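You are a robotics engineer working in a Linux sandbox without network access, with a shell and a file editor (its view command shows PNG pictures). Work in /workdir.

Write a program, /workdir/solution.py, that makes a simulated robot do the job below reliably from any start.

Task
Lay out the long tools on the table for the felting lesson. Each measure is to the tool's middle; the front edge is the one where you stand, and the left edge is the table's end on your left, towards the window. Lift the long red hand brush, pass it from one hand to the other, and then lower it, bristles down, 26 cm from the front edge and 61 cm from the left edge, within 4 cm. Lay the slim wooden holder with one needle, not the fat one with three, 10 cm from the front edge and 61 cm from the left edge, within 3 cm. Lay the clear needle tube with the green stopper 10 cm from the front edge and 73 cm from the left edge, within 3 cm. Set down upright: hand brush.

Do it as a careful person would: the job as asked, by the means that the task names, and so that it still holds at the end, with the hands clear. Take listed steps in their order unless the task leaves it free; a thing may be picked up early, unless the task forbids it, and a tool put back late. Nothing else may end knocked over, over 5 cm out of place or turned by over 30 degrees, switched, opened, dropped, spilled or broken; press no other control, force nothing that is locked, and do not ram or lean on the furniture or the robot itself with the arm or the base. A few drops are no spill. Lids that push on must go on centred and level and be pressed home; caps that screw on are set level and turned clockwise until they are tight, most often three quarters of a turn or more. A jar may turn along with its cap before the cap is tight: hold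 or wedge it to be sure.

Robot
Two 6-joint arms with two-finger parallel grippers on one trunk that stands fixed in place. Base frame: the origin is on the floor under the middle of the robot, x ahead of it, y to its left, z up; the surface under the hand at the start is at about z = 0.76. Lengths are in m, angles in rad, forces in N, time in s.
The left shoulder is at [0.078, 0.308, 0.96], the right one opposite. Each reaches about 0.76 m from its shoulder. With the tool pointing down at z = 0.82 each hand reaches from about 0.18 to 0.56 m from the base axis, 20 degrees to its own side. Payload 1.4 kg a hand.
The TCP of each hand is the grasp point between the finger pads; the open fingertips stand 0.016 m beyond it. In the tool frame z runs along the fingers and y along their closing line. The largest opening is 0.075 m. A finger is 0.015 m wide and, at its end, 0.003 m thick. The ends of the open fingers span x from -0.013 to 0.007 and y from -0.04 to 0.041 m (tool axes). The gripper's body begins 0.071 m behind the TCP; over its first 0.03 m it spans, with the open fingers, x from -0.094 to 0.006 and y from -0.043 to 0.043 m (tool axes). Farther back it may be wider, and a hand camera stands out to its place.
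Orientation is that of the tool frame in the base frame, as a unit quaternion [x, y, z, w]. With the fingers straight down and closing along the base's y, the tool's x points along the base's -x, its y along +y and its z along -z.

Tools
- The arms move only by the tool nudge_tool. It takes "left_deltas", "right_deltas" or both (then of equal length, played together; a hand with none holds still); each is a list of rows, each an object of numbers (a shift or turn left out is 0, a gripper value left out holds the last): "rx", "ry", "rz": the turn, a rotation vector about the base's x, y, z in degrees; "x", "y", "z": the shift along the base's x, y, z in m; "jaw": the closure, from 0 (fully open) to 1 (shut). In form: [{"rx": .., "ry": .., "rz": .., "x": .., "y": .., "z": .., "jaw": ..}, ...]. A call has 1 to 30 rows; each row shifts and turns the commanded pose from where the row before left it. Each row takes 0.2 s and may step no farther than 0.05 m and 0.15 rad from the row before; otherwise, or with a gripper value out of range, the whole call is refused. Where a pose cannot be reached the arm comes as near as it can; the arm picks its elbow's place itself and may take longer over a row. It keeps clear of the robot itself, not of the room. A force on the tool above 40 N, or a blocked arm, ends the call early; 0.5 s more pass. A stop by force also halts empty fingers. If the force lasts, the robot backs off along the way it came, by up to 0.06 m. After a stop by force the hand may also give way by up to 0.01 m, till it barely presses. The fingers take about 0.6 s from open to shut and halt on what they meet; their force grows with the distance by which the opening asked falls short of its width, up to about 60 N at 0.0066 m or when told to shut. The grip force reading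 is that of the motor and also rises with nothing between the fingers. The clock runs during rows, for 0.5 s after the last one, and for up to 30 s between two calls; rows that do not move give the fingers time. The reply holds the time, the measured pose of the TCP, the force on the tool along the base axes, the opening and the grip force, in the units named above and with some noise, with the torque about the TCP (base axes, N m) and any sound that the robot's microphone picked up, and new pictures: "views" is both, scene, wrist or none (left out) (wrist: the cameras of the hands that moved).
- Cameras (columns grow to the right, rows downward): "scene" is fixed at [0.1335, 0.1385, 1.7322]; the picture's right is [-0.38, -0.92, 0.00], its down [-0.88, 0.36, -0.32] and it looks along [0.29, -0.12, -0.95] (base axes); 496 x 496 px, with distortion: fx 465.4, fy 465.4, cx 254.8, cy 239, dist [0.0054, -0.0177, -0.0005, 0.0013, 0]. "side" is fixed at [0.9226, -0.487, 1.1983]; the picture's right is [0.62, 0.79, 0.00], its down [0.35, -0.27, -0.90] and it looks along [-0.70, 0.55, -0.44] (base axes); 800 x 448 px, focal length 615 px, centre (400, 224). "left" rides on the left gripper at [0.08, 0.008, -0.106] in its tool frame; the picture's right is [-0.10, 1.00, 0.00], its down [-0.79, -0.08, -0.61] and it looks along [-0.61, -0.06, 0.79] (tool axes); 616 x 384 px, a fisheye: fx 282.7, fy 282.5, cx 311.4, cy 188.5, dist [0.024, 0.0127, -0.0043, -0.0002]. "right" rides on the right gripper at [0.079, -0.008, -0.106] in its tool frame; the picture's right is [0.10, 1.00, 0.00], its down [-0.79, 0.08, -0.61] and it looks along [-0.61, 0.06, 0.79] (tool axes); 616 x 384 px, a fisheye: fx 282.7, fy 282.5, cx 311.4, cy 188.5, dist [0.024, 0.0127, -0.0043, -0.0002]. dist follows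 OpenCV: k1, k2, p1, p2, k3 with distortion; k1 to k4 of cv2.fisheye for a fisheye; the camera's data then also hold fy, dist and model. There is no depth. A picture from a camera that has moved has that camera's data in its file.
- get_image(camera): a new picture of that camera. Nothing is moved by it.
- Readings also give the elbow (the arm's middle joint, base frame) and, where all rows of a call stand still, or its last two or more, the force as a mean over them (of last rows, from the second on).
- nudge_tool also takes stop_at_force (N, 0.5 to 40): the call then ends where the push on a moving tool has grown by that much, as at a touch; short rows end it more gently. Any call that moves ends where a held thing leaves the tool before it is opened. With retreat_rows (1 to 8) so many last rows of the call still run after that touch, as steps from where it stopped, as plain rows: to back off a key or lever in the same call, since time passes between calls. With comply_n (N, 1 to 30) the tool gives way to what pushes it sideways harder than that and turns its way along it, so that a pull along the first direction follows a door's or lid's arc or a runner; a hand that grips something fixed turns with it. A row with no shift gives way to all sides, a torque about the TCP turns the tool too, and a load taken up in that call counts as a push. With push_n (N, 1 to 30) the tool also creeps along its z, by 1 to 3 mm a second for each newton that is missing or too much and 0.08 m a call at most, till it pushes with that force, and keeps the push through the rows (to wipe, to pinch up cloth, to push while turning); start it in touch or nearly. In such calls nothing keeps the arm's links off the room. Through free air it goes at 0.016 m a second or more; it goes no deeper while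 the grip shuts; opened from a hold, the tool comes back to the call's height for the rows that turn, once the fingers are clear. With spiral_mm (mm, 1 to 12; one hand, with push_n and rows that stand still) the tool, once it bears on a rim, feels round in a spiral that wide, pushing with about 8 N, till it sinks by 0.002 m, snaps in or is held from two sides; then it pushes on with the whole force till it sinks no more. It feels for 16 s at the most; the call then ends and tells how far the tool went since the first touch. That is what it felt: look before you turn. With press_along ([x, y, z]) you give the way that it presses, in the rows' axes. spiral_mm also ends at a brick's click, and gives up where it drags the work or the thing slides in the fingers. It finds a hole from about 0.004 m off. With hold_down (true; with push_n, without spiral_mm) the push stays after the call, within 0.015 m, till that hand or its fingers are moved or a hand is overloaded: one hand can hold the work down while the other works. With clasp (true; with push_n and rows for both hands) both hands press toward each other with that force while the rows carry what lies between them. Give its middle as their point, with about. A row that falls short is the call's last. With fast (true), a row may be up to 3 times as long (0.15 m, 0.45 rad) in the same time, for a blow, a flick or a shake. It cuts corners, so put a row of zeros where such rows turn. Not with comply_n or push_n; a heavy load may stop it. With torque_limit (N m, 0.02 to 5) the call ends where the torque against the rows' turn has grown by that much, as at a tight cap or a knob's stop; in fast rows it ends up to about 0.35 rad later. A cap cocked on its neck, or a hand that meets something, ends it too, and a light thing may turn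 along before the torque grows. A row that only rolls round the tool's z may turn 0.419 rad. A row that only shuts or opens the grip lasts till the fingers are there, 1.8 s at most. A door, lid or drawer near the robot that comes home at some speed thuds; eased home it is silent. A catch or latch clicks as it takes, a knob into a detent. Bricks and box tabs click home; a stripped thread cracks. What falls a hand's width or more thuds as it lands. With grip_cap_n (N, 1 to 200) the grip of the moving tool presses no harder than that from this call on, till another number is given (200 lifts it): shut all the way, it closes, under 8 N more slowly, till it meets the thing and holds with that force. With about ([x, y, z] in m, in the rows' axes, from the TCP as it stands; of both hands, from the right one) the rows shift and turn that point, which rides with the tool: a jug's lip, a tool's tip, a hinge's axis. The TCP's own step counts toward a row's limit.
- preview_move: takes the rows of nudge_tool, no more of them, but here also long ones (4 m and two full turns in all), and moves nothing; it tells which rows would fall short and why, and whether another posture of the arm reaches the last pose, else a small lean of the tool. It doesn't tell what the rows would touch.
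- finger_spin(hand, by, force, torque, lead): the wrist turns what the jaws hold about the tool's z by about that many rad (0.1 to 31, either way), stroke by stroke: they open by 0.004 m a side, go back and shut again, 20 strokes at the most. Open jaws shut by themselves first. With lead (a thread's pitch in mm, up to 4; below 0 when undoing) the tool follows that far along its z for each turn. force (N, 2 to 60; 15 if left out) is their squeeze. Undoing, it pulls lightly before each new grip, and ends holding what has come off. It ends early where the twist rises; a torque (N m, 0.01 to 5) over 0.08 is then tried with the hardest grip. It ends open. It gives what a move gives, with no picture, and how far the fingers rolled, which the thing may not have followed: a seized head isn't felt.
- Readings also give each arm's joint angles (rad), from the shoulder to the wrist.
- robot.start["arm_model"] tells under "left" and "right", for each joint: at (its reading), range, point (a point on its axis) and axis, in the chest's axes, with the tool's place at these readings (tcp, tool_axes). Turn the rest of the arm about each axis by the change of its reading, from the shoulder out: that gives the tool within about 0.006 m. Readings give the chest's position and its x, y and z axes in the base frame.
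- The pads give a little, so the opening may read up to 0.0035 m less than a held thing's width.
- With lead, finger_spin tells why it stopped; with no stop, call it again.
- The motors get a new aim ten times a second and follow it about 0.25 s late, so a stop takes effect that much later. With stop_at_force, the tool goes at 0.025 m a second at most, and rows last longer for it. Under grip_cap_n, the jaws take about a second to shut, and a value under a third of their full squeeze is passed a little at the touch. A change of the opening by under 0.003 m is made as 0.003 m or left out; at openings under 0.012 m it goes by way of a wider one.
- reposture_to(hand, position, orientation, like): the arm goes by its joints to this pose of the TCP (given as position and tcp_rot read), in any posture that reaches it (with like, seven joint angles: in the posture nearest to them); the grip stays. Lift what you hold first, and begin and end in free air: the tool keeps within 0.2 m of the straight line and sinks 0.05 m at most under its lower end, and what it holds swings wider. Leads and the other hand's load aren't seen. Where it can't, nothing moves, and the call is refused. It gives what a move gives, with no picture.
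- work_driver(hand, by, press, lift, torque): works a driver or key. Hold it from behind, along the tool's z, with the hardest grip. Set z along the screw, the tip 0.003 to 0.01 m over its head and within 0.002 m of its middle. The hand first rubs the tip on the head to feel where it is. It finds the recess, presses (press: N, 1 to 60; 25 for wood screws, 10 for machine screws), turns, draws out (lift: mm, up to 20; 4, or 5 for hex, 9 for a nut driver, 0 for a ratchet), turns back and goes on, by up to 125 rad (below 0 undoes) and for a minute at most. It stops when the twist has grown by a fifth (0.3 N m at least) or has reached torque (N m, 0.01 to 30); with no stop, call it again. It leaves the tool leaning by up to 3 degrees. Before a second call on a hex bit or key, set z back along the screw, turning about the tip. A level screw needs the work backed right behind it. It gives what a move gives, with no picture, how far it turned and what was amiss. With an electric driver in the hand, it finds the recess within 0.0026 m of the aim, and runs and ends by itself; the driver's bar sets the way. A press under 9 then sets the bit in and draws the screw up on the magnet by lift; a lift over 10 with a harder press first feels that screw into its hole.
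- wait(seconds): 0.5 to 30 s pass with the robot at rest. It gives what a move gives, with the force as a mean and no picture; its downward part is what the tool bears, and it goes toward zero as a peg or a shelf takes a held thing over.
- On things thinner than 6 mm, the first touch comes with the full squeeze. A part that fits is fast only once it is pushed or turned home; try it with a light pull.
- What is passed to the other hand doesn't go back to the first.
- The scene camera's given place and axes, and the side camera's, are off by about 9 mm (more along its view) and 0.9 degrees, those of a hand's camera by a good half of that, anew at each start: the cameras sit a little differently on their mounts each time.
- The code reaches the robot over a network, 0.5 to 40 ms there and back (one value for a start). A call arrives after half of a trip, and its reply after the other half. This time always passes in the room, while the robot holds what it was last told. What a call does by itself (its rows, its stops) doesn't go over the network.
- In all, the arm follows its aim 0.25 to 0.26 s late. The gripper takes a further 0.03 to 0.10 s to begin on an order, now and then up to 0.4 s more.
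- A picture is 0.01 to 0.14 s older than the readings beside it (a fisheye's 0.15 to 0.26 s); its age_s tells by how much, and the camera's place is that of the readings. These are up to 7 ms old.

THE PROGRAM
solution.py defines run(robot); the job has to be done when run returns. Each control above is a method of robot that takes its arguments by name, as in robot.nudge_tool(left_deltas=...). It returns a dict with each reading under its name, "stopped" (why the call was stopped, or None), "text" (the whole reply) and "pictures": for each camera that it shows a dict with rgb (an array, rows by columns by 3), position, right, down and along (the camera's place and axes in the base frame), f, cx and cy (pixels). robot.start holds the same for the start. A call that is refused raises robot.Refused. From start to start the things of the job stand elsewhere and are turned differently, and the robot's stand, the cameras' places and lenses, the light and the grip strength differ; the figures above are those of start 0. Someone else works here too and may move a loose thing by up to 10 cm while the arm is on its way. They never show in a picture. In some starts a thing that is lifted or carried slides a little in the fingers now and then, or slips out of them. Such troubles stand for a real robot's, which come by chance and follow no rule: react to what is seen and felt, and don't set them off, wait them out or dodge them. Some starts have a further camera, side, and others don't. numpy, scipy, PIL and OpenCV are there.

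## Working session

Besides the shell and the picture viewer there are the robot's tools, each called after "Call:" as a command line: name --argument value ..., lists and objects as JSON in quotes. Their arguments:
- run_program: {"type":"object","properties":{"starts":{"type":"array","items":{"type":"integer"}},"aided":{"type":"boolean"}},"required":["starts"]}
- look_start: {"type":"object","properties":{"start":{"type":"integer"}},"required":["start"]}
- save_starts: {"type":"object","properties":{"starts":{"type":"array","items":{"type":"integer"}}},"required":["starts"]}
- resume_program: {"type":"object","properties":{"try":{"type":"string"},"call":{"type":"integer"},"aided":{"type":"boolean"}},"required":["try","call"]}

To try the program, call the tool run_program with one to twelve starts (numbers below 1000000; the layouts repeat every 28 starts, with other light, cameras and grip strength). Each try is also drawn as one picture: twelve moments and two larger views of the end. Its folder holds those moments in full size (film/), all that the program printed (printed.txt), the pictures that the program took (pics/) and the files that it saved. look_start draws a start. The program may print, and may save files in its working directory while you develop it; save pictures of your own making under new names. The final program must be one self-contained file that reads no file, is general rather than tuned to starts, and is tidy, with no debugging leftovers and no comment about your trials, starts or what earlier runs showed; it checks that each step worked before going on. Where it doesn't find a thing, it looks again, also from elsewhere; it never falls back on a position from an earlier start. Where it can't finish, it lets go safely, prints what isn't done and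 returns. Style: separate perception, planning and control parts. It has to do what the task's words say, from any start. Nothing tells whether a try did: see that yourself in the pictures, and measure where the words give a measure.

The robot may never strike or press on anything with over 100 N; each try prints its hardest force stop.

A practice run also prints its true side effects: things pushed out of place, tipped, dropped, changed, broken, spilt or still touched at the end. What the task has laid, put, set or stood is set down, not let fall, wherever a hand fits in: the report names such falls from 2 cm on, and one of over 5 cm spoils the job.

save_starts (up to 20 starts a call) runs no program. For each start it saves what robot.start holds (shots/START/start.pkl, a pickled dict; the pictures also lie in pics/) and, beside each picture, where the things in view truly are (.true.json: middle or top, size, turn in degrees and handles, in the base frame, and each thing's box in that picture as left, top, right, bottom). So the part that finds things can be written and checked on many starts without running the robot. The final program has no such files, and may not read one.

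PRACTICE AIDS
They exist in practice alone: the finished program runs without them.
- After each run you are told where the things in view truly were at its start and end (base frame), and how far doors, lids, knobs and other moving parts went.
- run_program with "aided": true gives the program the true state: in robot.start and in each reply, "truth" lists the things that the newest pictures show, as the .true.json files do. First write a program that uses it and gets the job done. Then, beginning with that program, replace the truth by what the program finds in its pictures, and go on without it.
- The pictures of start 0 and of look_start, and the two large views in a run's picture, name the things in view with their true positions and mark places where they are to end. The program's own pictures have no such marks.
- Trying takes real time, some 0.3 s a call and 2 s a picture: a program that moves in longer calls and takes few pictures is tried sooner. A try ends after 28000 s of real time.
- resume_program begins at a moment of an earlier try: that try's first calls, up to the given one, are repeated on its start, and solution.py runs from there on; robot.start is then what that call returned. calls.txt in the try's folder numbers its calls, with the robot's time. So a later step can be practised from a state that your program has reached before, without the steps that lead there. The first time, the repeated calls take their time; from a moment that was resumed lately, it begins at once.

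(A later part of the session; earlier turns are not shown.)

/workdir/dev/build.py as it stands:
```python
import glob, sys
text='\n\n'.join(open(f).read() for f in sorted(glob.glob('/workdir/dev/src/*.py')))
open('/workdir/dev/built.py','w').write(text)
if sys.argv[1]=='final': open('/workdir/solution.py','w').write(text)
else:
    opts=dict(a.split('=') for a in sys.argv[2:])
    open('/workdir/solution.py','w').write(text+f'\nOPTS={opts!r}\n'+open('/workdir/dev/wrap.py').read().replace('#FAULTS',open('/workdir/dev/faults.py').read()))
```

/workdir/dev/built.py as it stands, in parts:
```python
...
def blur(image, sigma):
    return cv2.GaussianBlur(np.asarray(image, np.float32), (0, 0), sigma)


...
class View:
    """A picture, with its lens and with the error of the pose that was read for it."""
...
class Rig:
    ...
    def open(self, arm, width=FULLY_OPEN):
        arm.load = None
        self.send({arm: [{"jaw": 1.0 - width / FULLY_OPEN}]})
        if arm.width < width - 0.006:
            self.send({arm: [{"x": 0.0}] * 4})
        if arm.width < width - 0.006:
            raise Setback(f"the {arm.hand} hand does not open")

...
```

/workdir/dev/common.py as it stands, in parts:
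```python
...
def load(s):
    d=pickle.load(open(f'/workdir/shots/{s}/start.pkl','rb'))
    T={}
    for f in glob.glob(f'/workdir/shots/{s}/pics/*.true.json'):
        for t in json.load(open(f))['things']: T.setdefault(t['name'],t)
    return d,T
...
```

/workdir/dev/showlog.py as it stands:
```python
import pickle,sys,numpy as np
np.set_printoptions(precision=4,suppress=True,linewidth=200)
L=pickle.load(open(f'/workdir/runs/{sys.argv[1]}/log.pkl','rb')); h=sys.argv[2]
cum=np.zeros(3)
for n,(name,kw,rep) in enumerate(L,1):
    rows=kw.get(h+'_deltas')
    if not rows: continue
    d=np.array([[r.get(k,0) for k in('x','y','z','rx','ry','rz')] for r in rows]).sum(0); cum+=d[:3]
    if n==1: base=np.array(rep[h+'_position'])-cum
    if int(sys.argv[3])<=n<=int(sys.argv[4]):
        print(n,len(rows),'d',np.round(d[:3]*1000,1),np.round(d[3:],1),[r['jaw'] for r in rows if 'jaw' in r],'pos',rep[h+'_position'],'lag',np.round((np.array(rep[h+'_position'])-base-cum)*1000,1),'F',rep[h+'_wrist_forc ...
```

```bash
cd /workdir/runs; ls 030_start792799/pics | tr '\n' ' ' | cut -c1-1500; echo; ls 030_start437438/pics | grep png | tr '\n' ' '; sed -n 20,40p 030_start437438/calls.txt | tr '\n' ';'
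```

```text
000_left.json 000_left.png 000_right.json 000_right.png 000_scene.json 000_scene.png 000_side.json 000_side.png 002_left.json 002_left.png 002_right.json 002_right.png 003_scene.json 003_scene.png 005_left.json 005_left.png 005_right.json 005_right.png 008_left.json 008_left.png 008_right.json 008_right.png 009_left.json 009_left.png 009_right.json 009_right.png 011_scene.json 011_scene.png 015_left.json 015_left.png 018_left.json 018_left.png 033_left.json 033_left.png 033_right.json 033_right.png 034_scene.json 034_scene.png 036_left.json 036_left.png 036_right.json 036_right.png 037_scene.json 037_scene.png 043_left.json 043_left.png 043_right.json 043_right.png 044_scene.json 044_scene.png 048_left.json 048_left.png 048_right.json 048_right.png 049_scene.json 049_scene.png 066_left.json 066_left.png 066_right.json 066_right.png 067_scene.json 067_scene.png 071_right.json 071_right.png 079_left.json 079_left.png 079_right.json 079_right.png 080_scene.json 080_scene.png 083_right.json 083_right.png 090_left.json 090_left.png 090_right.json 090_right.png 091_scene.json 091_scene.png 093_right.json 093_right.png 101_left.json 101_left.png 101_right.json 101_right.png 102_scene.json 102_scene.png 104_right.json 104_right.png 111_left.json 111_left.png 111_right.json 111_right.png 112_scene.json 112_scene.png 114_right.json 114_right.png 121_left.json 121_left.png 121_right.json 121_right.png 122_scene.json 122_scene.png 124_right.json 124_right.png 131_left.json 131_left.png 1

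000_left.png 000_right.png 000_scene.png 000_side.png 002_left.png 002_right.png 003_scene.png 005_left.png 005_right.png 008_left.png 008_right.png 009_left.png 009_right.png 011_scene.png 015_right.png 018_right.png 033_left.png 033_right.png 034_scene.png 036_left.png 036_right.png 037_scene.png 044_left.png 044_right.png 045_scene.png 049_left.png 049_right.png 050_scene.png 059_left.png 059_right.png 060_scene.png 063_left.png 065_left.png 084_left.png 084_right.png 085_scene.png 100_left.png 100_right.png 101_scene.png 103_right.png 106_right.png 116_right.png 128_left.png 128_right.png 129_scene.png 131_right.png 133_right.png 144_right.png 158_left.png 158_right.png 159_scene.png 161_left.png 161_right.png 162_scene.png 20 48.6 s nudge_tool;21 49.3 s nudge_tool;22 50.8 s nudge_tool;23 55.0 s nudge_tool;24 60.3 s nudge_tool;25 61.3 s nudge_tool;26 62.7 s get_image;27 64.2 s nudge_tool;28 65.1 s nudge_tool;29 66.6 s get_image;30 68.6 s nudge_tool;31 69.5 s nudge_tool;32 71.0 s nudge_tool;33 72.4 s nudge_tool;34 74.3 s nudge_tool;35 75.2 s nudge_tool;36 76.7 s get_image;37 82.1 s nudge_tool;38 85.4 s nudge_tool;39 86.3 s nudge_tool;40 87.8 s get_image;
```

View /workdir/runs/030_start792799/film.png

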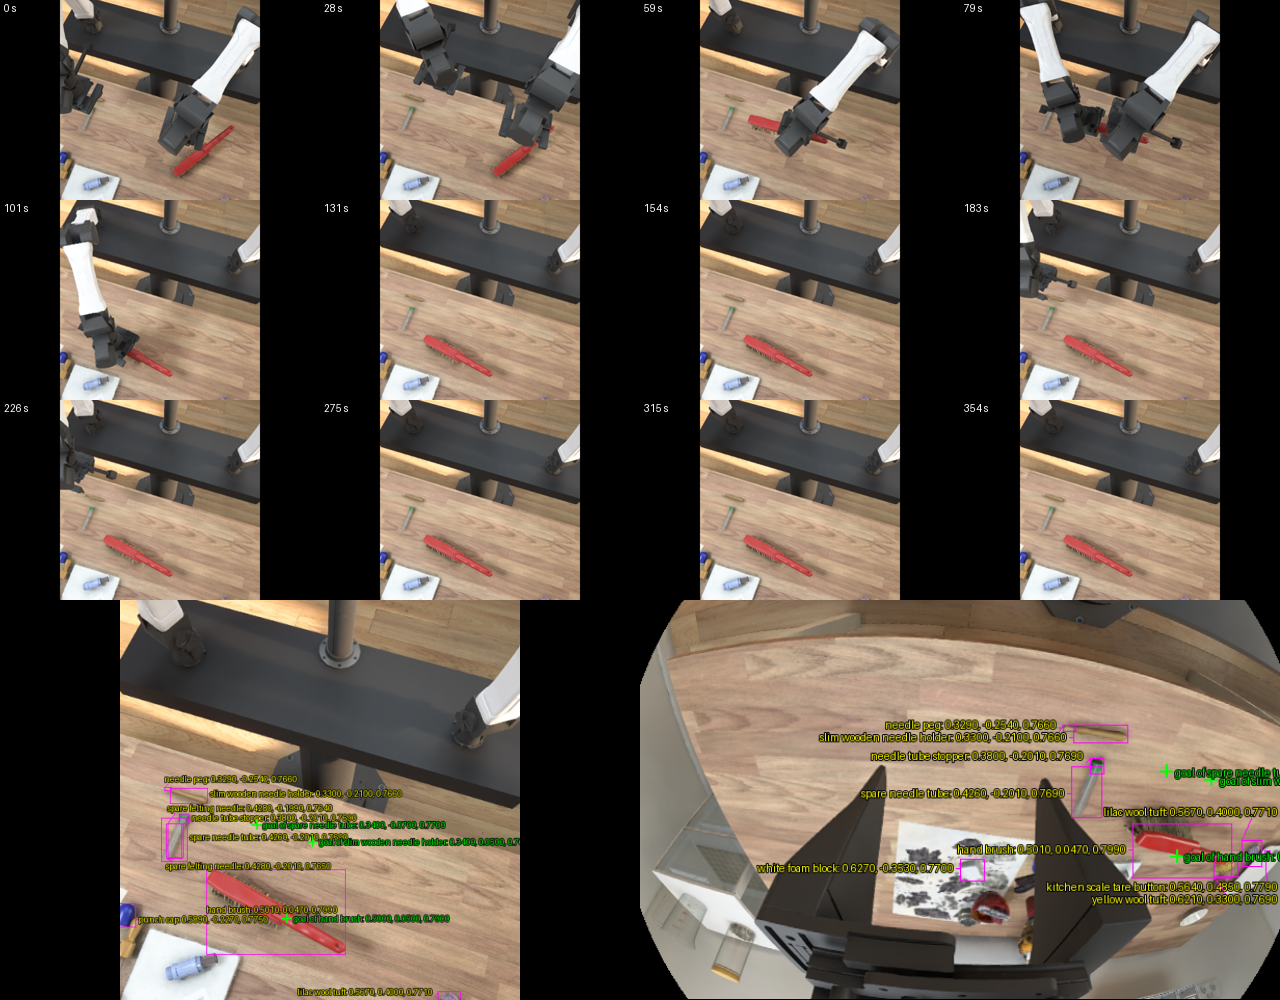

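View /workdir/runs/030_start437438/film.png

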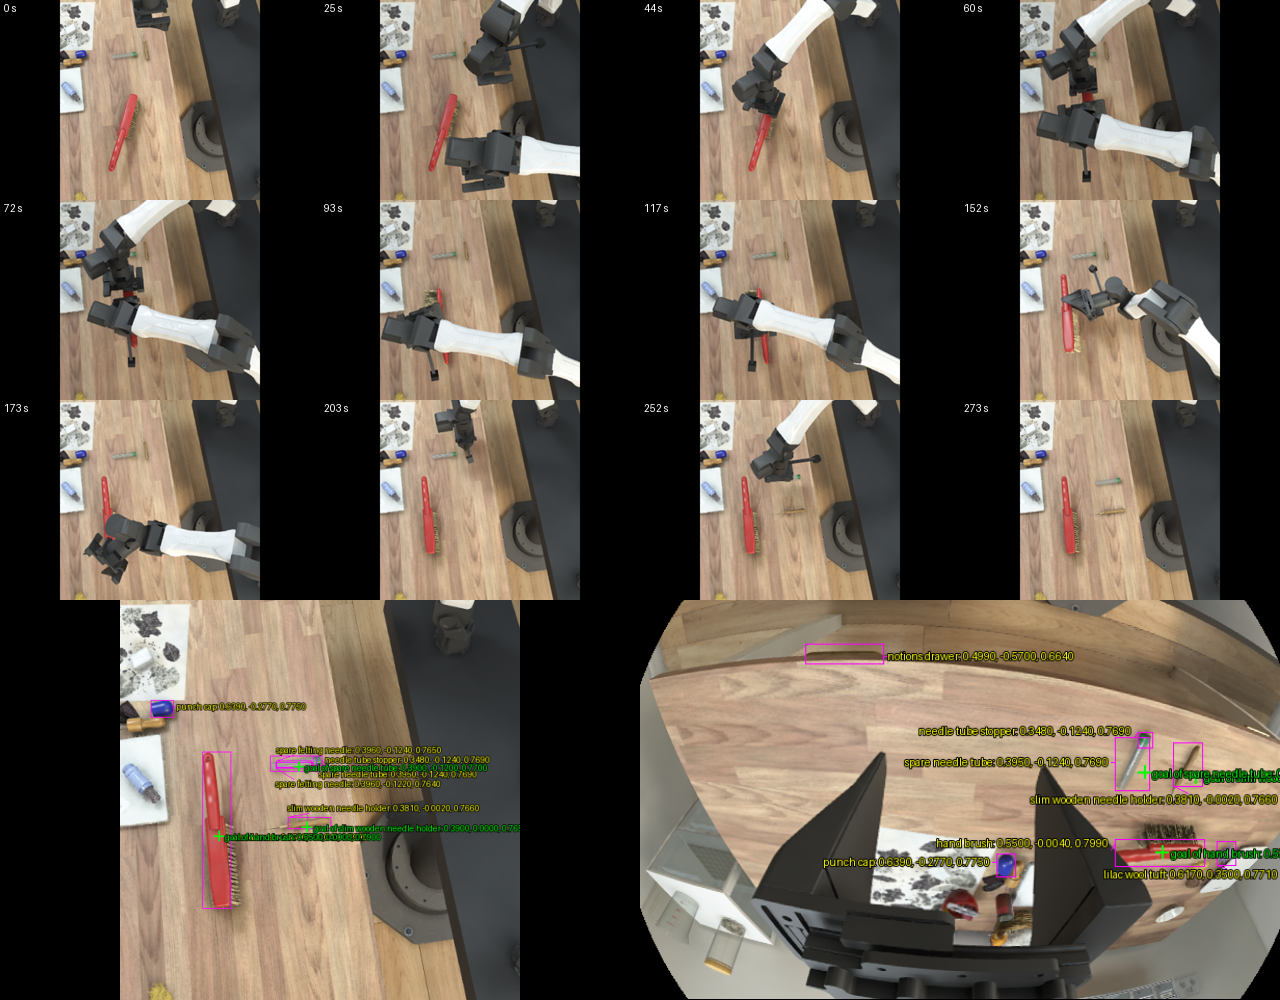

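```bash
cd /workdir/runs; python - <<'E'
import cv2,numpy as np
a=[cv2.imread(f'030_start792799/pics/{n}.png') for n in ('071_right','079_right')]
b=[cv2.imread(f'030_start437438/pics/{n}.png') for n in ('044_left','049_left')]
cv2.imwrite('/workdir/dev/tmp.png',np.vstack([np.hstack(a),np.hstack(b)]))
E
sed -n 40,48p 030_start437438/calls.txt | tr '\n' ';'; ls 030_start437438/film; cd ../dev; python build.py dev only=1
```

```text
40 87.8 s get_image;41 89.6 s nudge_tool;42 90.5 s nudge_tool;43 92.3 s nudge_tool;44 93.4 s nudge_tool;45 99.0 s nudge_tool;46 99.7 s nudge_tool;47 100.6 s nudge_tool;48 102.0 s get_image;00_0s.png
01_25s.png
02_44s.png
03_60s.png
04_72s.png
05_93s.png
06_117s.png
07_152s.png
08_173s.png
09_203s.png
10_252s.png
11_273s.png
```

View /workdir/dev/tmp.png

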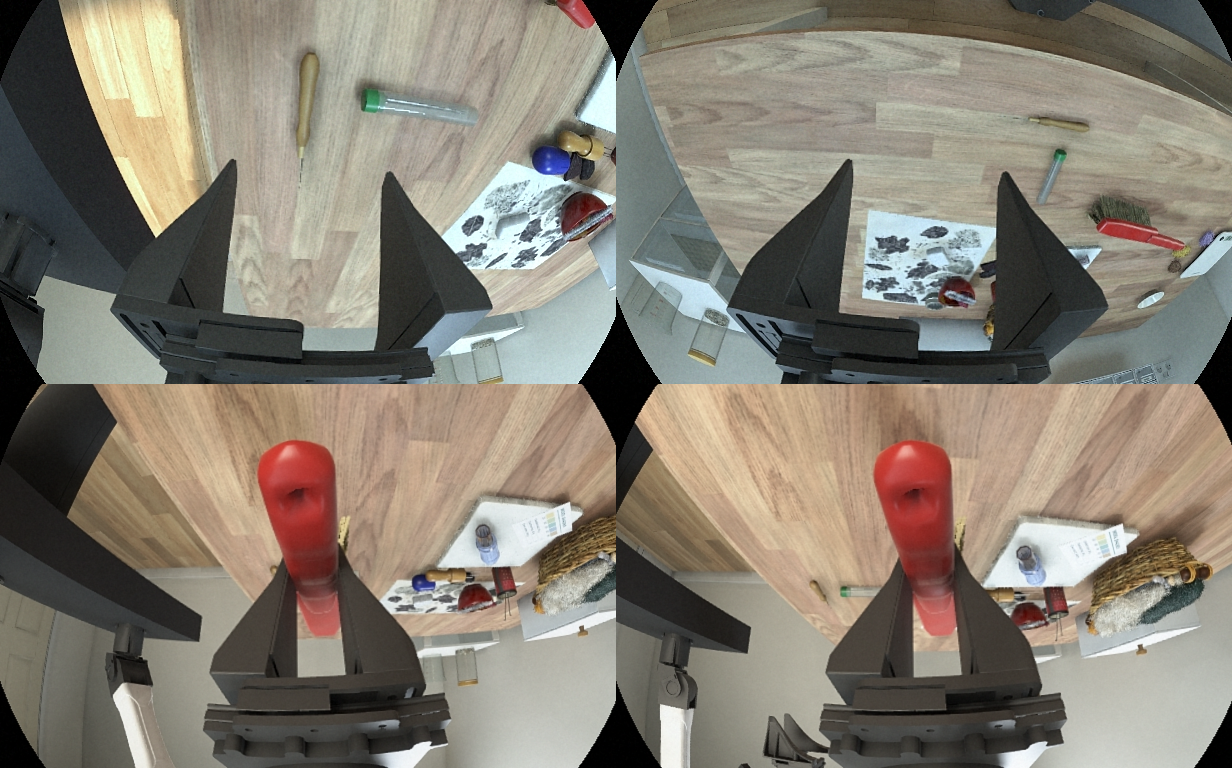

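```bash
cd /workdir/dev; cat ../runs/030_start792799/pics/071_right.json | head -c 600; echo; cat > t35.py <<'E'
from lib import *
import json
def fileview(p):
    j=json.load(open(p+'.json')); j['rgb']=cv2.imread(p+'.png')[...,::-1]; return View(j)
out=[]
for n in ('071_right','079_right'):
    v=fileview('/workdir/runs/030_start792799/pics/'+n); c=v.colours
    logs=np.log(blur(v.rgb,0.6)+6); r=logs[...,0]-logs[...,1]; y=logs[...,1]-logs[...,2]
    print(n,'ref',(r-c.redness).mean(),(y-c.yellowness).mean(),'table',np.median(r[20:80,230:290]),np.median(y[20:80,230:290]),'wood share',c.wood.mean())
    im=v.rgb.copy(); im[c.wood]=im[c.wood]*0.5+[0,127,0]; out.append(im.astype(np.uint8)[...,::-1])
cv2.imwrite('tmp.png',np.hstack(out))
E
python t35.py; python build.py dev only=0
```

```text
{"position": [0.3254, -0.1011, 0.9564], "right": [0.9895, 0.1317, -0.0589], "down": [0.1303, -0.64, 0.7573], "along": [0.062, -0.757, -0.6505], "f": 282.7, "cx": 311.4, "cy": 188.5, "fy": 282.5, "dist": [0.024, 0.0127, -0.0043, -0.0002], "model": "fisheye", "age_s": 0.218}
071_right ref 0.10035991 0.28142023 table 0.05148673 0.10207343 wood share 0.0803909632034632
079_right ref 0.06803942 0.12263274 table 0.003569603 0.08396411 wood share 0.5104843073593074
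```

Call:
run_program --starts '[437438]' --aided true

```text
start 437438: the program ran to its end; ended at 110 s after 65 calls; force stops 0; side effects: none; picture: runs/031_start437438/film.png
truly, at the start (base frame, m): hand brush middle [0.501, 0.068, 0.799], turned -112.0 degrees; craft table top [0.78, -0.15, 0.76], turned -90.0 degrees; slim wooden needle holder middle [0.38, -0.26, 0.766], turned 0.0 degrees; spare needle tube middle [0.476, -0.251, 0.769], turned -90.0 degrees; needle peg middle [0.379, -0.304, 0.766], turned 0.0 degrees; needle tube stopper middle [0.43, -0.251, 0.769], turned -90.0 degrees; spare felting needle middle [0.478, -0.249, 0.764], turned -90.0 degrees; spare felting needle middle [0.478, -0.251, 0.765], turned -89.0 degrees; kitchen scale tare button middle [0.614, 0.435, 0.779], slid to -0.0 (shut 0.0, open 0.002); lilac wool tuft middle [0.617, 0.35, 0.771]; kitchen scale middle [0.7, 0.49, 0.769], turned -90.0 degrees; yellow wool tuft middle [0.671, 0.28, 0.769]; punch cap middle [0.639, -0.277, 0.775], turned -85.0 degrees; wooden holder handle middle [0.663, -0.249, 0.773], turned -90.0 degrees; brown wool tuft middle [0.741, 0.317, 0.771]; clear needle guard middle [0.668, -0.095, 0.786], slid to -0.0 (shut 0.0, open 0.022)
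truly, at the end (base frame, m): hand brush middle [0.551, -0.003, 0.799], turned -80.0 degrees; craft table top [0.78, -0.15, 0.76], turned -90.0 degrees; slim wooden needle holder middle [0.38, -0.26, 0.766], turned 0.0 degrees; spare needle tube middle [0.476, -0.251, 0.769], turned -90.0 degrees; clear needle guard middle [0.668, -0.095, 0.786], slid to -0.0 (shut 0.0, open 0.022); yellow wool tuft middle [0.671, 0.28, 0.769]; guard lock collar middle [0.676, -0.105, 0.786], turned to -0.0 degrees (shut 0.0, open 60.0); needle peg middle [0.379, -0.304, 0.766], turned 0.0 degrees; tool drawer middle [0.499, 0.27, 0.664], slid to 0.0 (shut 0.0, open 0.3); lilac wool tuft middle [0.617, 0.35, 0.771]; seven-needle felting punch middle [0.694, -0.131, 0.786], turned 36.0 degrees; needle tube stopper middle [0.43, -0.251, 0.769], turned -90.0 degrees; square shade card middle [0.774, -0.088, 0.772], its own corners [[0.711, -0.086, 0.772], [0.776, -0.15, 0.772], [0.836, -0.09, 0.772], [0.771, -0.026, 0.772]], 100% lying open; felting pad middle [0.733, -0.134, 0.766]; brown wool tuft middle [0.741, 0.317, 0.771]; spare felting needle middle [0.478, -0.251, 0.765], turned -89.0 degrees
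truly, parts that move: kitchen scale tare button slides from 0 (shut) to 2 (open) mm: -0 at the start, -0 to -0 on the way, -0 at the end; clear needle guard slides from 0 (shut) to 22 (open) mm: -0 at the start, -0 to -0 on the way, -0 at the end; notions drawer slides from 0 (shut) to 300 (open) mm: 0 at the start, 0 to 0 on the way, 0 at the end; tool drawer slides from 0 (shut) to 300 (open) mm: 0 at the start, 0 to 0 on the way, 0 at the end; guard lock collar turns from 0 (shut) to 60 (open) degrees: -0 at the start, -0 to -0 on the way, -0 at the end
Done: all three tools were seen in their places.
calls 65 sim 108.4 real 365
```

```bash
cd /workdir; cat > solution.py <<'E'
def run(robot):
    print(robot.start['text'][:900]); print('stopped',robot.start.get('stopped'))
    r=robot.get_image(camera='scene')
    print([t for t in r.get('truth',[]) if t['name']=='hand brush'])
E
grep -E "measured|expected|shut|rest |lowered|settled" runs/031_start437438/dev.txt | cut -c1-210
```

```text
[ 17   44.2]   settled right [ 0.473 -0.003  0.832] h67 l22 b-0 [ 1.4  1.  -0.8] [ 0.   0.1 -0. ] lag [-0.5 -2.1  3.4] [-0.   0.3  0.1]
[ 22   48.1]   lowered right [ 0.473 -0.003  0.812] h67 l22 b-0 [-0.7  0.2 -3.4] [-0.2  0.2 -0. ] lag [1.1 0.4 4.7] [ 0.2 -0.2  0.1] [-8.8, -6.5, -0.6]
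[ 23   49.6]   shut right 0.0357 60.2 [0.075 0.    0.05 ] h-180 l22 b0
[ 27   60.1]   expected [ 0.463 -0.005  0.844] y-90.7 p-1.4 r-1.5 grip [0.075 0.    0.05 ] h-180 l22 b0
[ 27   60.1]   measured [ 0.462 -0.007  0.841] y-90.2 p-4.4 r-1.6 grip [0.076 0.    0.049] h180 l25 b-0 mid [ 0.463 -0.004  0.88 ]  TRUE(27) [ 0.463 -0.008  0.88 ] y-90.0 t5 z[0.83, 0.931]
[ 30   63.8]   expected [ 0.462 -0.007  0.841] y-90.2 p-4.4 r-1.6 grip [0.076 0.    0.049] h180 l25 b-0
[ 30   63.8]   measured [ 0.462 -0.007  0.841] y-90.3 p-4.3 r-1.6 grip [ 0.076 -0.     0.049] h180 l25 b-0 mid [ 0.463 -0.004  0.88 ]  TRUE(30) [ 0.463 -0.009  0.881] y-90.0 t5 z[0.83, 0.931]
[ 35   70.2]   settled left [0.464 0.052 0.901] h-90 l33 b-2 [-0.1  0.2 -0.7] [0.1 0.4 0.2] lag [-0.1 -0.3  1.5] [-0.6  0.2  0.2]
[ 36   71.7]   shut left 0.0217 59.8 [-0.055  0.     0.064] h-0 l29 b0
[ 40   76.0]   expected [ 0.463 -0.001  0.838] y-89.8 p-2.6 r-1.7 grip [-0.055  0.     0.064] h-0 l29 b0
[ 40   76.0]   measured [ 0.462 -0.002  0.838] y-90.0 p-2.7 r-1.6 grip [-0.056  0.001  0.064] h0 l29 b-0 mid [ 0.463 -0.     0.877]  TRUE(40) [ 0.463 -0.004  0.877] y-90.0 t4 z[0.83, 0.924]
[ 41   83.1]   rest [ 0.548 -0.005  0.76 ] y-80.0 p0.0 r0.0 hand [0.539 0.05  0.824] h-80 l29 b-0
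[ 44   87.3]   expected [ 0.539 -0.001  0.809] y-80.5 p2.2 r-1.2 grip [-0.056  0.001  0.064] h0 l29 b-0
[ 44   87.3]   measured [ 0.539 -0.001  0.809] y-80.4 p2.1 r-1.1 grip [-0.056  0.001  0.064] h0 l29 b-0 mid [ 0.54  -0.003  0.848]  TRUE(44) [ 0.54  -0.006  0.848] y-80.0 t2 z[0.805, 0.892]
[ 47   92.9]   settled left [0.539 0.05  0.841] h-80 l29 b-0 [ 0.9 -0.6  0.6] [-0.3 -0.1 -0.2] lag [-10.4   9.4 -26.1] [3.3 3.1 0.5]
[ 59  102.5]   lowered left [0.539 0.05  0.821] h-80 l29 b-0 [ 0.1 -1.2  2.3] [0.4 0.  0. ] lag [-0.8  0.8  0.1] [0.4 0.  0. ] [-4.0, 1.2, 0.3]
```

Call:
resume_program --try "030_start437438" --call 39 --aided true

```text
start 437438: the program ran to its end; ended at 86 s after 1 calls; force stops 0; side effects: brush is still touched; picture: runs/032_start437438/film.png
truly, at the start (base frame, m): hand brush middle [0.501, 0.068, 0.799], turned -112.0 degrees; craft table top [0.78, -0.15, 0.76], turned -90.0 degrees; slim wooden needle holder middle [0.38, -0.26, 0.766], turned 0.0 degrees; spare needle tube middle [0.476, -0.251, 0.769], turned -90.0 degrees; needle peg middle [0.379, -0.304, 0.766], turned 0.0 degrees; needle tube stopper middle [0.43, -0.251, 0.769], turned -90.0 degrees; spare felting needle middle [0.478, -0.249, 0.764], turned -90.0 degrees; spare felting needle middle [0.478, -0.251, 0.765], turned -89.0 degrees; kitchen scale tare button middle [0.614, 0.435, 0.779], slid to -0.0 (shut 0.0, open 0.002); lilac wool tuft middle [0.617, 0.35, 0.771]; kitchen scale middle [0.7, 0.49, 0.769], turned -90.0 degrees; yellow wool tuft middle [0.671, 0.28, 0.769]; punch cap middle [0.639, -0.277, 0.775], turned -85.0 degrees; wooden holder handle middle [0.663, -0.249, 0.773], turned -90.0 degrees; brown wool tuft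 middle [0.741, 0.317, 0.771]; clear needle guard middle [0.668, -0.095, 0.786], slid to -0.0 (shut 0.0, open 0.022)
truly, at the end (base frame, m): hand brush middle [0.542, -0.001, 0.849], turned -80.0 degrees; craft table top [0.78, -0.15, 0.76], turned -90.0 degrees; slim wooden needle holder middle [0.38, -0.26, 0.766], turned 0.0 degrees; spare needle tube middle [0.476, -0.251, 0.769], turned -90.0 degrees; clear needle guard middle [0.668, -0.095, 0.786], slid to -0.0 (shut 0.0, open 0.022); guard lock collar middle [0.676, -0.105, 0.786], turned to -0.0 degrees (shut 0.0, open 60.0); seven-needle felting punch middle [0.694, -0.131, 0.786], turned 36.0 degrees; needle peg middle [0.379, -0.304, 0.766], turned 0.0 degrees; yellow wool tuft middle [0.671, 0.28, 0.769]; felting pad middle [0.733, -0.134, 0.766]; square shade card middle [0.774, -0.088, 0.772], its own corners [[0.711, -0.086, 0.772], [0.776, -0.15, 0.772], [0.836, -0.09, 0.772], [0.771, -0.026, 0.772]], 100% lying open; tool drawer middle [0.499, 0.27, 0.664], slid to 0.0 (shut 0.0, open 0.3); needle tube stopper middle [0.43, -0.251, 0.769], turned -90.0 degrees; lilac wool tuft middle [0.617, 0.35, 0.771]; spare felting needle middle [0.478, -0.249, 0.764], turned -90.0 degrees; spare felting needle middle [0.478, -0.251, 0.765], turned -89.0 degrees
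truly, parts that move: kitchen scale tare button slides from 0 (shut) to 2 (open) mm: -0 at the start, -0 to -0 on the way, -0 at the end; clear needle guard slides from 0 (shut) to 22 (open) mm: -0 at the start, -0 to -0 on the way, -0 at the end; guard lock collar turns from 0 (shut) to 60 (open) degrees: -0 at the start, -0 to -0 on the way, -0 at the end; tool drawer slides from 0 (shut) to 300 (open) mm: 0 at the start, 0 to 0 on the way, 0 at the end
time: 86.3
left_position: [0.533, 0.0542, 0.8763]
left_tcp_rot: [0.617, 0.747, -0.167, 0.183]
left_wrist_force: [0.4, 0.0, 0.7]
left_mean force: [0.45, 0.04, -0.72]
left_moment: [0.15, 0.08, -0.05]
left_width: 0.0217
left_finger_force: 59.8
left_joint angles: [0.412, 0.983, 0.0, 0.799, 1.082, 1.15, -0.909]
left_elbow: [0.2801, 0.204, 1.1071]
right_position: [0.2692, -0.4005, 1.0006]
right_tcp_rot: [0.016, 1.0, -0.006, -0.013]
right_wrist_force: [3.0, -0.6, 1.6]
right_mean force: [3.2, -1.02, 1.6]
right_moment: [0.02, 0.0, 0.01]
right_width: 0.0749
right_finger_force: 0.1
right_joint angles: [-0.37, 0.023, 0.0, 1.726, 1.412, 1.592, -0.339]
right_elbow: [0.0839, -0.3091, 1.2238]
left joints allow a turn about the tool's z of: [1.047, -2.967]
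right joints allow a turn about the tool's z of: [2.618, -1.745]
chest position: [-0.0, -0.0001, 0.96]
chest axes: [[1.0, 0.0, 0.0], [0.0, 1.0, 0.0], 
stopped None
[{'name': 'hand brush', 'centre': [0.542, -0.001, 0.849], 'size': [0.284, 0.036, 0.078], 'yaw': -80.0, 'tilt': 2, 'foot_top_z': [0.806, 0.892], 'handles': [[0.529, 0.082, 0.876]]}]
```

Call:
resume_program --try "030_start437438" --call 41 --aided true

```text
start 437438: the program ran to its end; ended at 90 s after 1 calls; force stops 0; side effects: brush is still touched; picture: runs/033_start437438/film.png
truly, at the start (base frame, m): hand brush middle [0.501, 0.068, 0.799], turned -112.0 degrees; craft table top [0.78, -0.15, 0.76], turned -90.0 degrees; slim wooden needle holder middle [0.38, -0.26, 0.766], turned 0.0 degrees; spare needle tube middle [0.476, -0.251, 0.769], turned -90.0 degrees; needle peg middle [0.379, -0.304, 0.766], turned 0.0 degrees; needle tube stopper middle [0.43, -0.251, 0.769], turned -90.0 degrees; spare felting needle middle [0.478, -0.249, 0.764], turned -90.0 degrees; spare felting needle middle [0.478, -0.251, 0.765], turned -89.0 degrees; kitchen scale tare button middle [0.614, 0.435, 0.779], slid to -0.0 (shut 0.0, open 0.002); lilac wool tuft middle [0.617, 0.35, 0.771]; kitchen scale middle [0.7, 0.49, 0.769], turned -90.0 degrees; yellow wool tuft middle [0.671, 0.28, 0.769]; punch cap middle [0.639, -0.277, 0.775], turned -85.0 degrees; wooden holder handle middle [0.663, -0.249, 0.773], turned -90.0 degrees; brown wool tuft middle [0.741, 0.317, 0.771]; clear needle guard middle [0.668, -0.095, 0.786], slid to -0.0 (shut 0.0, open 0.022)
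truly, at the end (base frame, m): hand brush middle [0.549, -0.001, 0.808], turned -80.0 degrees; craft table top [0.78, -0.15, 0.76], turned -90.0 degrees; slim wooden needle holder middle [0.38, -0.26, 0.766], turned 0.0 degrees; spare needle tube middle [0.476, -0.251, 0.769], turned -90.0 degrees; clear needle guard middle [0.668, -0.095, 0.786], slid to -0.0 (shut 0.0, open 0.022); guard lock collar middle [0.676, -0.105, 0.786], turned to -0.0 degrees (shut 0.0, open 60.0); seven-needle felting punch middle [0.694, -0.131, 0.786], turned 36.0 degrees; yellow wool tuft middle [0.671, 0.28, 0.769]; needle peg middle [0.379, -0.304, 0.766], turned 0.0 degrees; tool drawer middle [0.499, 0.27, 0.664], slid to 0.0 (shut 0.0, open 0.3); felting pad middle [0.733, -0.134, 0.766]; square shade card middle [0.774, -0.088, 0.772], its own corners [[0.711, -0.086, 0.772], [0.776, -0.15, 0.772], [0.836, -0.09, 0.772], [0.771, -0.026, 0.772]], 100% lying open; lilac wool tuft middle [0.617, 0.35, 0.771]; needle tube stopper middle [0.43, -0.251, 0.769], turned -90.0 degrees; spare felting needle middle [0.478, -0.249, 0.764], turned -90.0 degrees; spare felting needle middle [0.478, -0.251, 0.765], turned -89.0 degrees
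truly, parts that move: kitchen scale tare button slides from 0 (shut) to 2 (open) mm: -0 at the start, -0 to -0 on the way, -0 at the end; clear needle guard slides from 0 (shut) to 22 (open) mm: -0 at the start, -0 to -0 on the way, -0 at the end; guard lock collar turns from 0 (shut) to 60 (open) degrees: -0 at the start, -0 to -0 on the way, -0 at the end; tool drawer slides from 0 (shut) to 300 (open) mm: 0 at the start, 0 to 0 on the way, 0 at the end
time: 89.6
left_position: [0.5389, 0.0552, 0.835]
left_tcp_rot: [0.611, 0.748, -0.169, 0.195]
left_wrist_force: [3.4, -1.5, 0.0]
left_moment: [0.27, 0.08, -0.05]
left_width: 0.0217
left_finger_force: 59.4
left_joint angles: [0.401, 0.993, 0.0, 0.946, 0.899, 1.138, -0.902]
left_elbow: [0.282, 0.206, 1.1039]
right_position: [0.2692, -0.4005, 1.0006]
right_tcp_rot: [0.016, 1.0, -0.006, -0.013]
right_wrist_force: [3.3, -0.6, 1.2]
right_moment: [0.03, -0.01, 0.04]
right_width: 0.0749
right_finger_force: 0.0
right_joint angles: [-0.37, 0.023, 0.0, 1.726, 1.412, 1.592, -0.339]
right_elbow: [0.0837, -0.3089, 1.224]
left joints allow a turn about the tool's z of: [1.047, -2.967]
chest position: [-0.0, -0.0001, 0.96]
chest axes: [[1.0, 0.0, 0.0], [0.0, 1.0, 0.0], [0.0, 0.0, 1.0]]
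stopped None
[{'name': 'hand brush', 'centre': [0.549, -0.001, 0.808], 'size': [0.284, 0.036, 0.078], 'yaw': -80.0, 'tilt': 1, 'foot_top_z': [0.768, 0.849], 'handles': [[0.534, 0.082, 0.833]]}]
```

```bash
cd /workdir; cat > solution.py <<'E'
def run(robot):
    print([l for l in robot.start['text'].split('\n') if not l.startswith(('right','chest'))]); print('stopped',robot.start.get('stopped'))
    r=robot.get_image(camera='scene')
    print([t for t in r.get('truth',[]) if t['name']=='hand brush'])
E
cd dev; python showlog.py 031_start437438 left 42 62
```

```text
42 13 d [ 74.4  -3.8 -20.2] [ 3.9 -1.5 10.4] [] pos [0.5327, 0.0554, 0.8773] lag [-8.1  3.7 -2.4] F [-0.7, -0.1, -0.1] w 0.0217 60.0 86.4 [] 
43 2 d [0. 0. 0.] [0. 0. 0.] [] pos [0.5327, 0.0554, 0.8773] lag [-8.1  3.7 -2.4] F [0.1, 0.0, -1.0] w 0.0217 60.0 87.3 [] 
45 5 d [  7.   -2.  -34.4] [-1.9 -1.5  0.4] [] pos [0.5366, 0.0566, 0.831] lag [-11.2   6.9 -14.3] F [5.6, -2.1, -2.5] w 0.0217 60.2 91.0 [] 
46 2 d [ 3.1 -3.2 11.9] [-1.  -1.  -0.4] [] pos [0.5374, 0.0558, 0.832] lag [-13.4   9.4 -25.3] F [-7.5, 1.6, -4.2] w 0.0217 60.1 91.9 [] 
47 2 d [ 2.3 -2.4 10.9] [-0.7 -0.8 -0.4] [] pos [0.5406, 0.0528, 0.8435] lag [-12.5   8.8 -24.7] F [0.3, 0.4, -4.3] w 0.0217 59.9 92.9 [] 
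48 2 d [ -0.9   0.6 -13.6] [0.3 0.1 0.2] [] pos [0.5422, 0.0517, 0.8388] lag [-10.    7.1 -15.8] F [6.0, -1.9, -2.4] w 0.0217 59.8 93.8 [] 
49 1 d [-1.   0.7 -3. ] [0.2 0.2 0. ] [] pos [0.5392, 0.0531, 0.8318] lag [-12.    7.9 -19.8] F [7.8, -3.1, -2.8] w 0.0217 59.9 94.5 [] 
50 1 d [ 0.2  0.1 -3. ] [0.1 0.  0.1] [] pos [0.5403, 0.0525, 0.8309] lag [-11.1   7.2 -17.7] F [13.1, -4.8, -1.7] w 0.0217 60.0 95.3 [] 
51 1 d [-0.2  0.3 -3. ] [0.2 0.2 0. ] [] pos [0.5402, 0.0523, 0.8301] lag [-10.9   6.6 -15.5] F [5.2, -3.0, -1.9] w 0.0217 60.2 96.0 [] 
52 1 d [-0.2  0.4 -3. ] [0.2 0.2 0.1] [] pos [0.54, 0.0524, 0.8298] lag [-10.9   6.3 -12.8] F [5.8, -2.5, -1.4] w 0.0217 59.7 96.8 [] 
53 1 d [-0.1  0.4 -3. ] [ 0.2  0.2 -0. ] [] pos [0.541, 0.0523, 0.8296] lag [ -9.8   5.8 -10. ] F [2.2, -1.4, -2.0] w 0.0217 60.2 97.5 [] 
54 1 d [-0.5  0.4 -3. ] [ 0.2  0.2 -0. ] [] pos [0.5401, 0.0523, 0.8293] lag [-10.2   5.4  -7.3] F [-0.1, -0.4, -1.5] w 0.0217 60.3 98.2 [] 
55 1 d [-0.2  0.4 -3. ] [0.1 0.1 0. ] [] pos [0.5414, 0.053, 0.8289] lag [-8.7  5.7 -4.7] F [-5.8, 1.0, -1.4] w 0.0217 60.3 99.0 [] 
56 1 d [-0.7  0.1 -3. ] [ 0.2  0.2 -0. ] [] pos [0.5405, 0.0525, 0.825] lag [-8.9  5.  -5.6] F [-13.0, 4.4, -3.3] w 0.0217 59.7 99.7 [] 
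57 1 d [-0.3  0.3 -2.1] [ 0.2  0.2 -0. ] [] pos [0.5408, 0.0523, 0.8252] lag [-8.3  4.5 -3.3] F [0.6, 0.2, -0.9] w 0.0217 60.1 100.5 [] 
58 1 d [-0.4  0.4 -2.3] [ 0.2  0.2 -0. ] [] pos [0.5406, 0.0514, 0.8251] lag [-8.1  3.1 -1.2] F [-0.4, 0.5, -1.1] w 0.0217 59.4 101.2 [] 
59 4 d [-6.   3.7 -2.6] [1.8 1.5 0.4] [] pos [0.5398, 0.0522, 0.8252] lag [-2.9  0.2  1.5] F [-4.0, 1.2, 0.3] w 0.0217 59.9 102.5 [] 
60 1 d [0 0 0] [0 0 0] [0.6439999999999999] pos [0.54, 0.0525, 0.8255] lag [-2.7  0.5  1.8] F [2.3, -0.4, 0.0] w 0.0266 0.0 103.9 [] 
61 1 d [0 0 0] [0 0 0] [0.3866666666666666] pos [0.5401, 0.0526, 0.8254] lag [-2.6  0.6  1.7] F [-0.2, 0.6, 0.1] w 0.0456 0.1 104.8 [] 
62 6 d [-8.2 43.5 79.4] [ 0.4 -0.1  0. ] [] pos [0.529, 0.0948, 0.8924] lag [ -5.5  -0.7 -10.7] F [0.1, -0.3, -1.9] w 0.0456 0.1 106.6 [] 
```

Call:
resume_program --try "030_start437438" --call 42 --aided true

```text
start 437438: the program ran to its end; ended at 90 s after 1 calls; force stops 0; side effects: brush is still touched; picture: runs/034_start437438/film.png
truly, at the start (base frame, m): hand brush middle [0.501, 0.068, 0.799], turned -112.0 degrees; craft table top [0.78, -0.15, 0.76], turned -90.0 degrees; slim wooden needle holder middle [0.38, -0.26, 0.766], turned 0.0 degrees; spare needle tube middle [0.476, -0.251, 0.769], turned -90.0 degrees; needle peg middle [0.379, -0.304, 0.766], turned 0.0 degrees; needle tube stopper middle [0.43, -0.251, 0.769], turned -90.0 degrees; spare felting needle middle [0.478, -0.249, 0.764], turned -90.0 degrees; spare felting needle middle [0.478, -0.251, 0.765], turned -89.0 degrees; kitchen scale tare button middle [0.614, 0.435, 0.779], slid to -0.0 (shut 0.0, open 0.002); lilac wool tuft middle [0.617, 0.35, 0.771]; kitchen scale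 middle [0.7, 0.49, 0.769], turned -90.0 degrees; yellow wool tuft middle [0.671, 0.28, 0.769]; punch cap middle [0.639, -0.277, 0.775], turned -85.0 degrees; wooden holder handle middle [0.663, -0.249, 0.773], turned -90.0 degrees; brown wool tuft middle [0.741, 0.317, 0.771]; clear needle guard middle [0.668, -0.095, 0.786], slid to -0.0 (shut 0.0, open 0.022)
truly, at the end (base frame, m): hand brush middle [0.549, -0.001, 0.808], turned -80.0 degrees; craft table top [0.78, -0.15, 0.76], turned -90.0 degrees; slim wooden needle holder middle [0.38, -0.26, 0.766], turned 0.0 degrees; spare needle tube middle [0.476, -0.251, 0.769], turned -90.0 degrees; clear needle guard middle [0.668, -0.095, 0.786], slid to -0.0 (shut 0.0, open 0.022); guard lock collar middle [0.676, -0.105, 0.786], turned to -0.0 degrees (shut 0.0, open 60.0); seven-needle felting punch middle [0.694, -0.131, 0.786], turned 36.0 degrees; yellow wool tuft middle [0.671, 0.28, 0.769]; needle peg middle [0.379, -0.304, 0.766], turned 0.0 degrees; tool drawer middle [0.499, 0.27, 0.664], slid to 0.0 (shut 0.0, open 0.3); felting pad middle [0.733, -0.134, 0.766]; square shade card middle [0.774, -0.088, 0.772], its own corners [[0.711, -0.086, 0.772], [0.776, -0.15, 0.772], [0.836, -0.09, 0.772], [0.771, -0.026, 0.772]], 100% lying open; lilac wool tuft middle [0.617, 0.35, 0.771]; needle tube stopper middle [0.43, -0.251, 0.769], turned -90.0 degrees; spare felting needle middle [0.478, -0.249, 0.764], turned -90.0 degrees; spare felting needle middle [0.478, -0.251, 0.765], turned -89.0 degrees
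truly, parts that move: kitchen scale tare button slides from 0 (shut) to 2 (open) mm: -0 at the start, -0 to -0 on the way, -0 at the end; clear needle guard slides from 0 (shut) to 22 (open) mm: -0 at the start, -0 to -0 on the way, -0 at the end; guard lock collar turns from 0 (shut) to 60 (open) degrees: -0 at the start, -0 to -0 on the way, -0 at the end; tool drawer slides from 0 (shut) to 300 (open) mm: 0 at the start, 0 to 0 on the way, 0 at the end
['time: 90.3', 'left_position: [0.5388, 0.0552, 0.8348]', 'left_tcp_rot: [0.611, 0.748, -0.169, 0.195]', 'left_wrist_force: [2.4, -1.1, 0.0]', 'left_mean force: [2.37, -1.06, -1.54]', 'left_moment: [0.24, 0.04, -0.01]', 'left_width: 0.0217', 'left_finger_force: 59.8', 'left_joint angles: [0.401, 0.993, 0.0, 0.946, 0.901, 1.138, -0.901]', 'left_elbow: [0.2821, 0.206, 1.1041]', "left joints allow a turn about the tool's z of: [1.047, -2.967]"]
stopped None
[{'name': 'hand brush', 'centre': [0.549, -0.001, 0.808], 'size': [0.284, 0.036, 0.078], 'yaw': -80.0, 'tilt': 1, 'foot_top_z': [0.768, 0.849], 'handles': [[0.534, 0.082, 0.833]]}]
```

Call:
resume_program --try "030_start437438" --call 43 --aided true

```text
start 437438: the program ran to its end; ended at 92 s after 1 calls; force stops 0; side effects: brush is still touched; picture: runs/035_start437438/film.png
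truly, at the start (base frame, m): hand brush middle [0.501, 0.068, 0.799], turned -112.0 degrees; craft table top [0.78, -0.15, 0.76], turned -90.0 degrees; slim wooden needle holder middle [0.38, -0.26, 0.766], turned 0.0 degrees; spare needle tube middle [0.476, -0.251, 0.769], turned -90.0 degrees; needle peg middle [0.379, -0.304, 0.766], turned 0.0 degrees; needle tube stopper middle [0.43, -0.251, 0.769], turned -90.0 degrees; spare felting needle middle [0.478, -0.249, 0.764], turned -90.0 degrees; spare felting needle middle [0.478, -0.251, 0.765], turned -89.0 degrees; kitchen scale tare button middle [0.614, 0.435, 0.779], slid to -0.0 (shut 0.0, open 0.002); lilac wool tuft middle [0.617, 0.35, 0.771]; kitchen scale middle [0.7, 0.49, 0.769], turned -90.0 degrees; yellow wool tuft middle [0.671, 0.28, 0.769]; punch cap middle [0.639, -0.277, 0.775], turned -85.0 degrees; wooden holder handle middle [0.663, -0.249, 0.773], turned -90.0 degrees; brown wool tuft middle [0.741, 0.317, 0.771]; clear needle guard middle [0.668, -0.095, 0.786], slid to -0.0 (shut 0.0, open 0.022)
truly, at the end (base frame, m): hand brush middle [0.54, 0.044, 0.87], turned -79.0 degrees; craft table top [0.78, -0.15, 0.76], turned -90.0 degrees; slim wooden needle holder middle [0.38, -0.26, 0.766], turned 0.0 degrees; spare needle tube middle [0.476, -0.251, 0.769], turned -90.0 degrees; clear needle guard middle [0.668, -0.095, 0.786], slid to -0.0 (shut 0.0, open 0.022); yellow wool tuft middle [0.671, 0.28, 0.769]; guard lock collar middle [0.676, -0.105, 0.786], turned to -0.0 degrees (shut 0.0, open 60.0); needle peg middle [0.379, -0.304, 0.766], turned 0.0 degrees; tool drawer middle [0.499, 0.27, 0.664], slid to 0.0 (shut 0.0, open 0.3); lilac wool tuft middle [0.617,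 0.35, 0.771]; seven-needle felting punch middle [0.694, -0.131, 0.786], turned 36.0 degrees; needle tube stopper middle [0.43, -0.251, 0.769], turned -90.0 degrees; square shade card middle [0.774, -0.088, 0.772], its own corners [[0.711, -0.086, 0.772], [0.776, -0.15, 0.772], [0.836, -0.09, 0.772], [0.771, -0.026, 0.772]], 100% lying open; felting pad middle [0.733, -0.134, 0.766]; spare felting needle middle [0.478, -0.251, 0.765], turned -89.0 degrees; spare felting needle middle [0.478, -0.249, 0.764], turned -90.0 degrees
truly, parts that move: kitchen scale tare button slides from 0 (shut) to 2 (open) mm: -0 at the start, -0 to -0 on the way, -0 at the end; clear needle guard slides from 0 (shut) to 22 (open) mm: -0 at the start, -0 to -0 on the way, -0 at the end; guard lock collar turns from 0 (shut) to 60 (open) degrees: -0 at the start, -0 to -0 on the way, -0 at the end; tool drawer slides from 0 (shut) to 300 (open) mm: 0 at the start, 0 to 0 on the way, 0 at the end
['time: 92.2', 'left_position: [0.5295, 0.0994, 0.8998]', 'left_tcp_rot: [0.604, 0.755, -0.172, 0.185]', 'left_wrist_force: [0.0, -0.4, -3.5]', 'left_moment: [0.23, 0.01, 0.02]', 'left_width: 0.0217', 'left_finger_force: 59.4', 'left_joint angles: [0.326, 0.873, 0.0, 0.908, 1.114, 1.121, -0.967]', 'left_elbow: [0.27, 0.229, 1.1299]', "left joints allow a turn about the tool's z of: [1.047, -3.142]"]
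stopped None
[{'name': 'hand brush', 'centre': [0.54, 0.044, 0.87], 'size': [0.284, 0.036, 0.078], 'yaw': -79.0, 'tilt': 4, 'foot_top_z': [0.821, 0.919], 'handles': [[0.524, 0.126, 0.9]]}]
```

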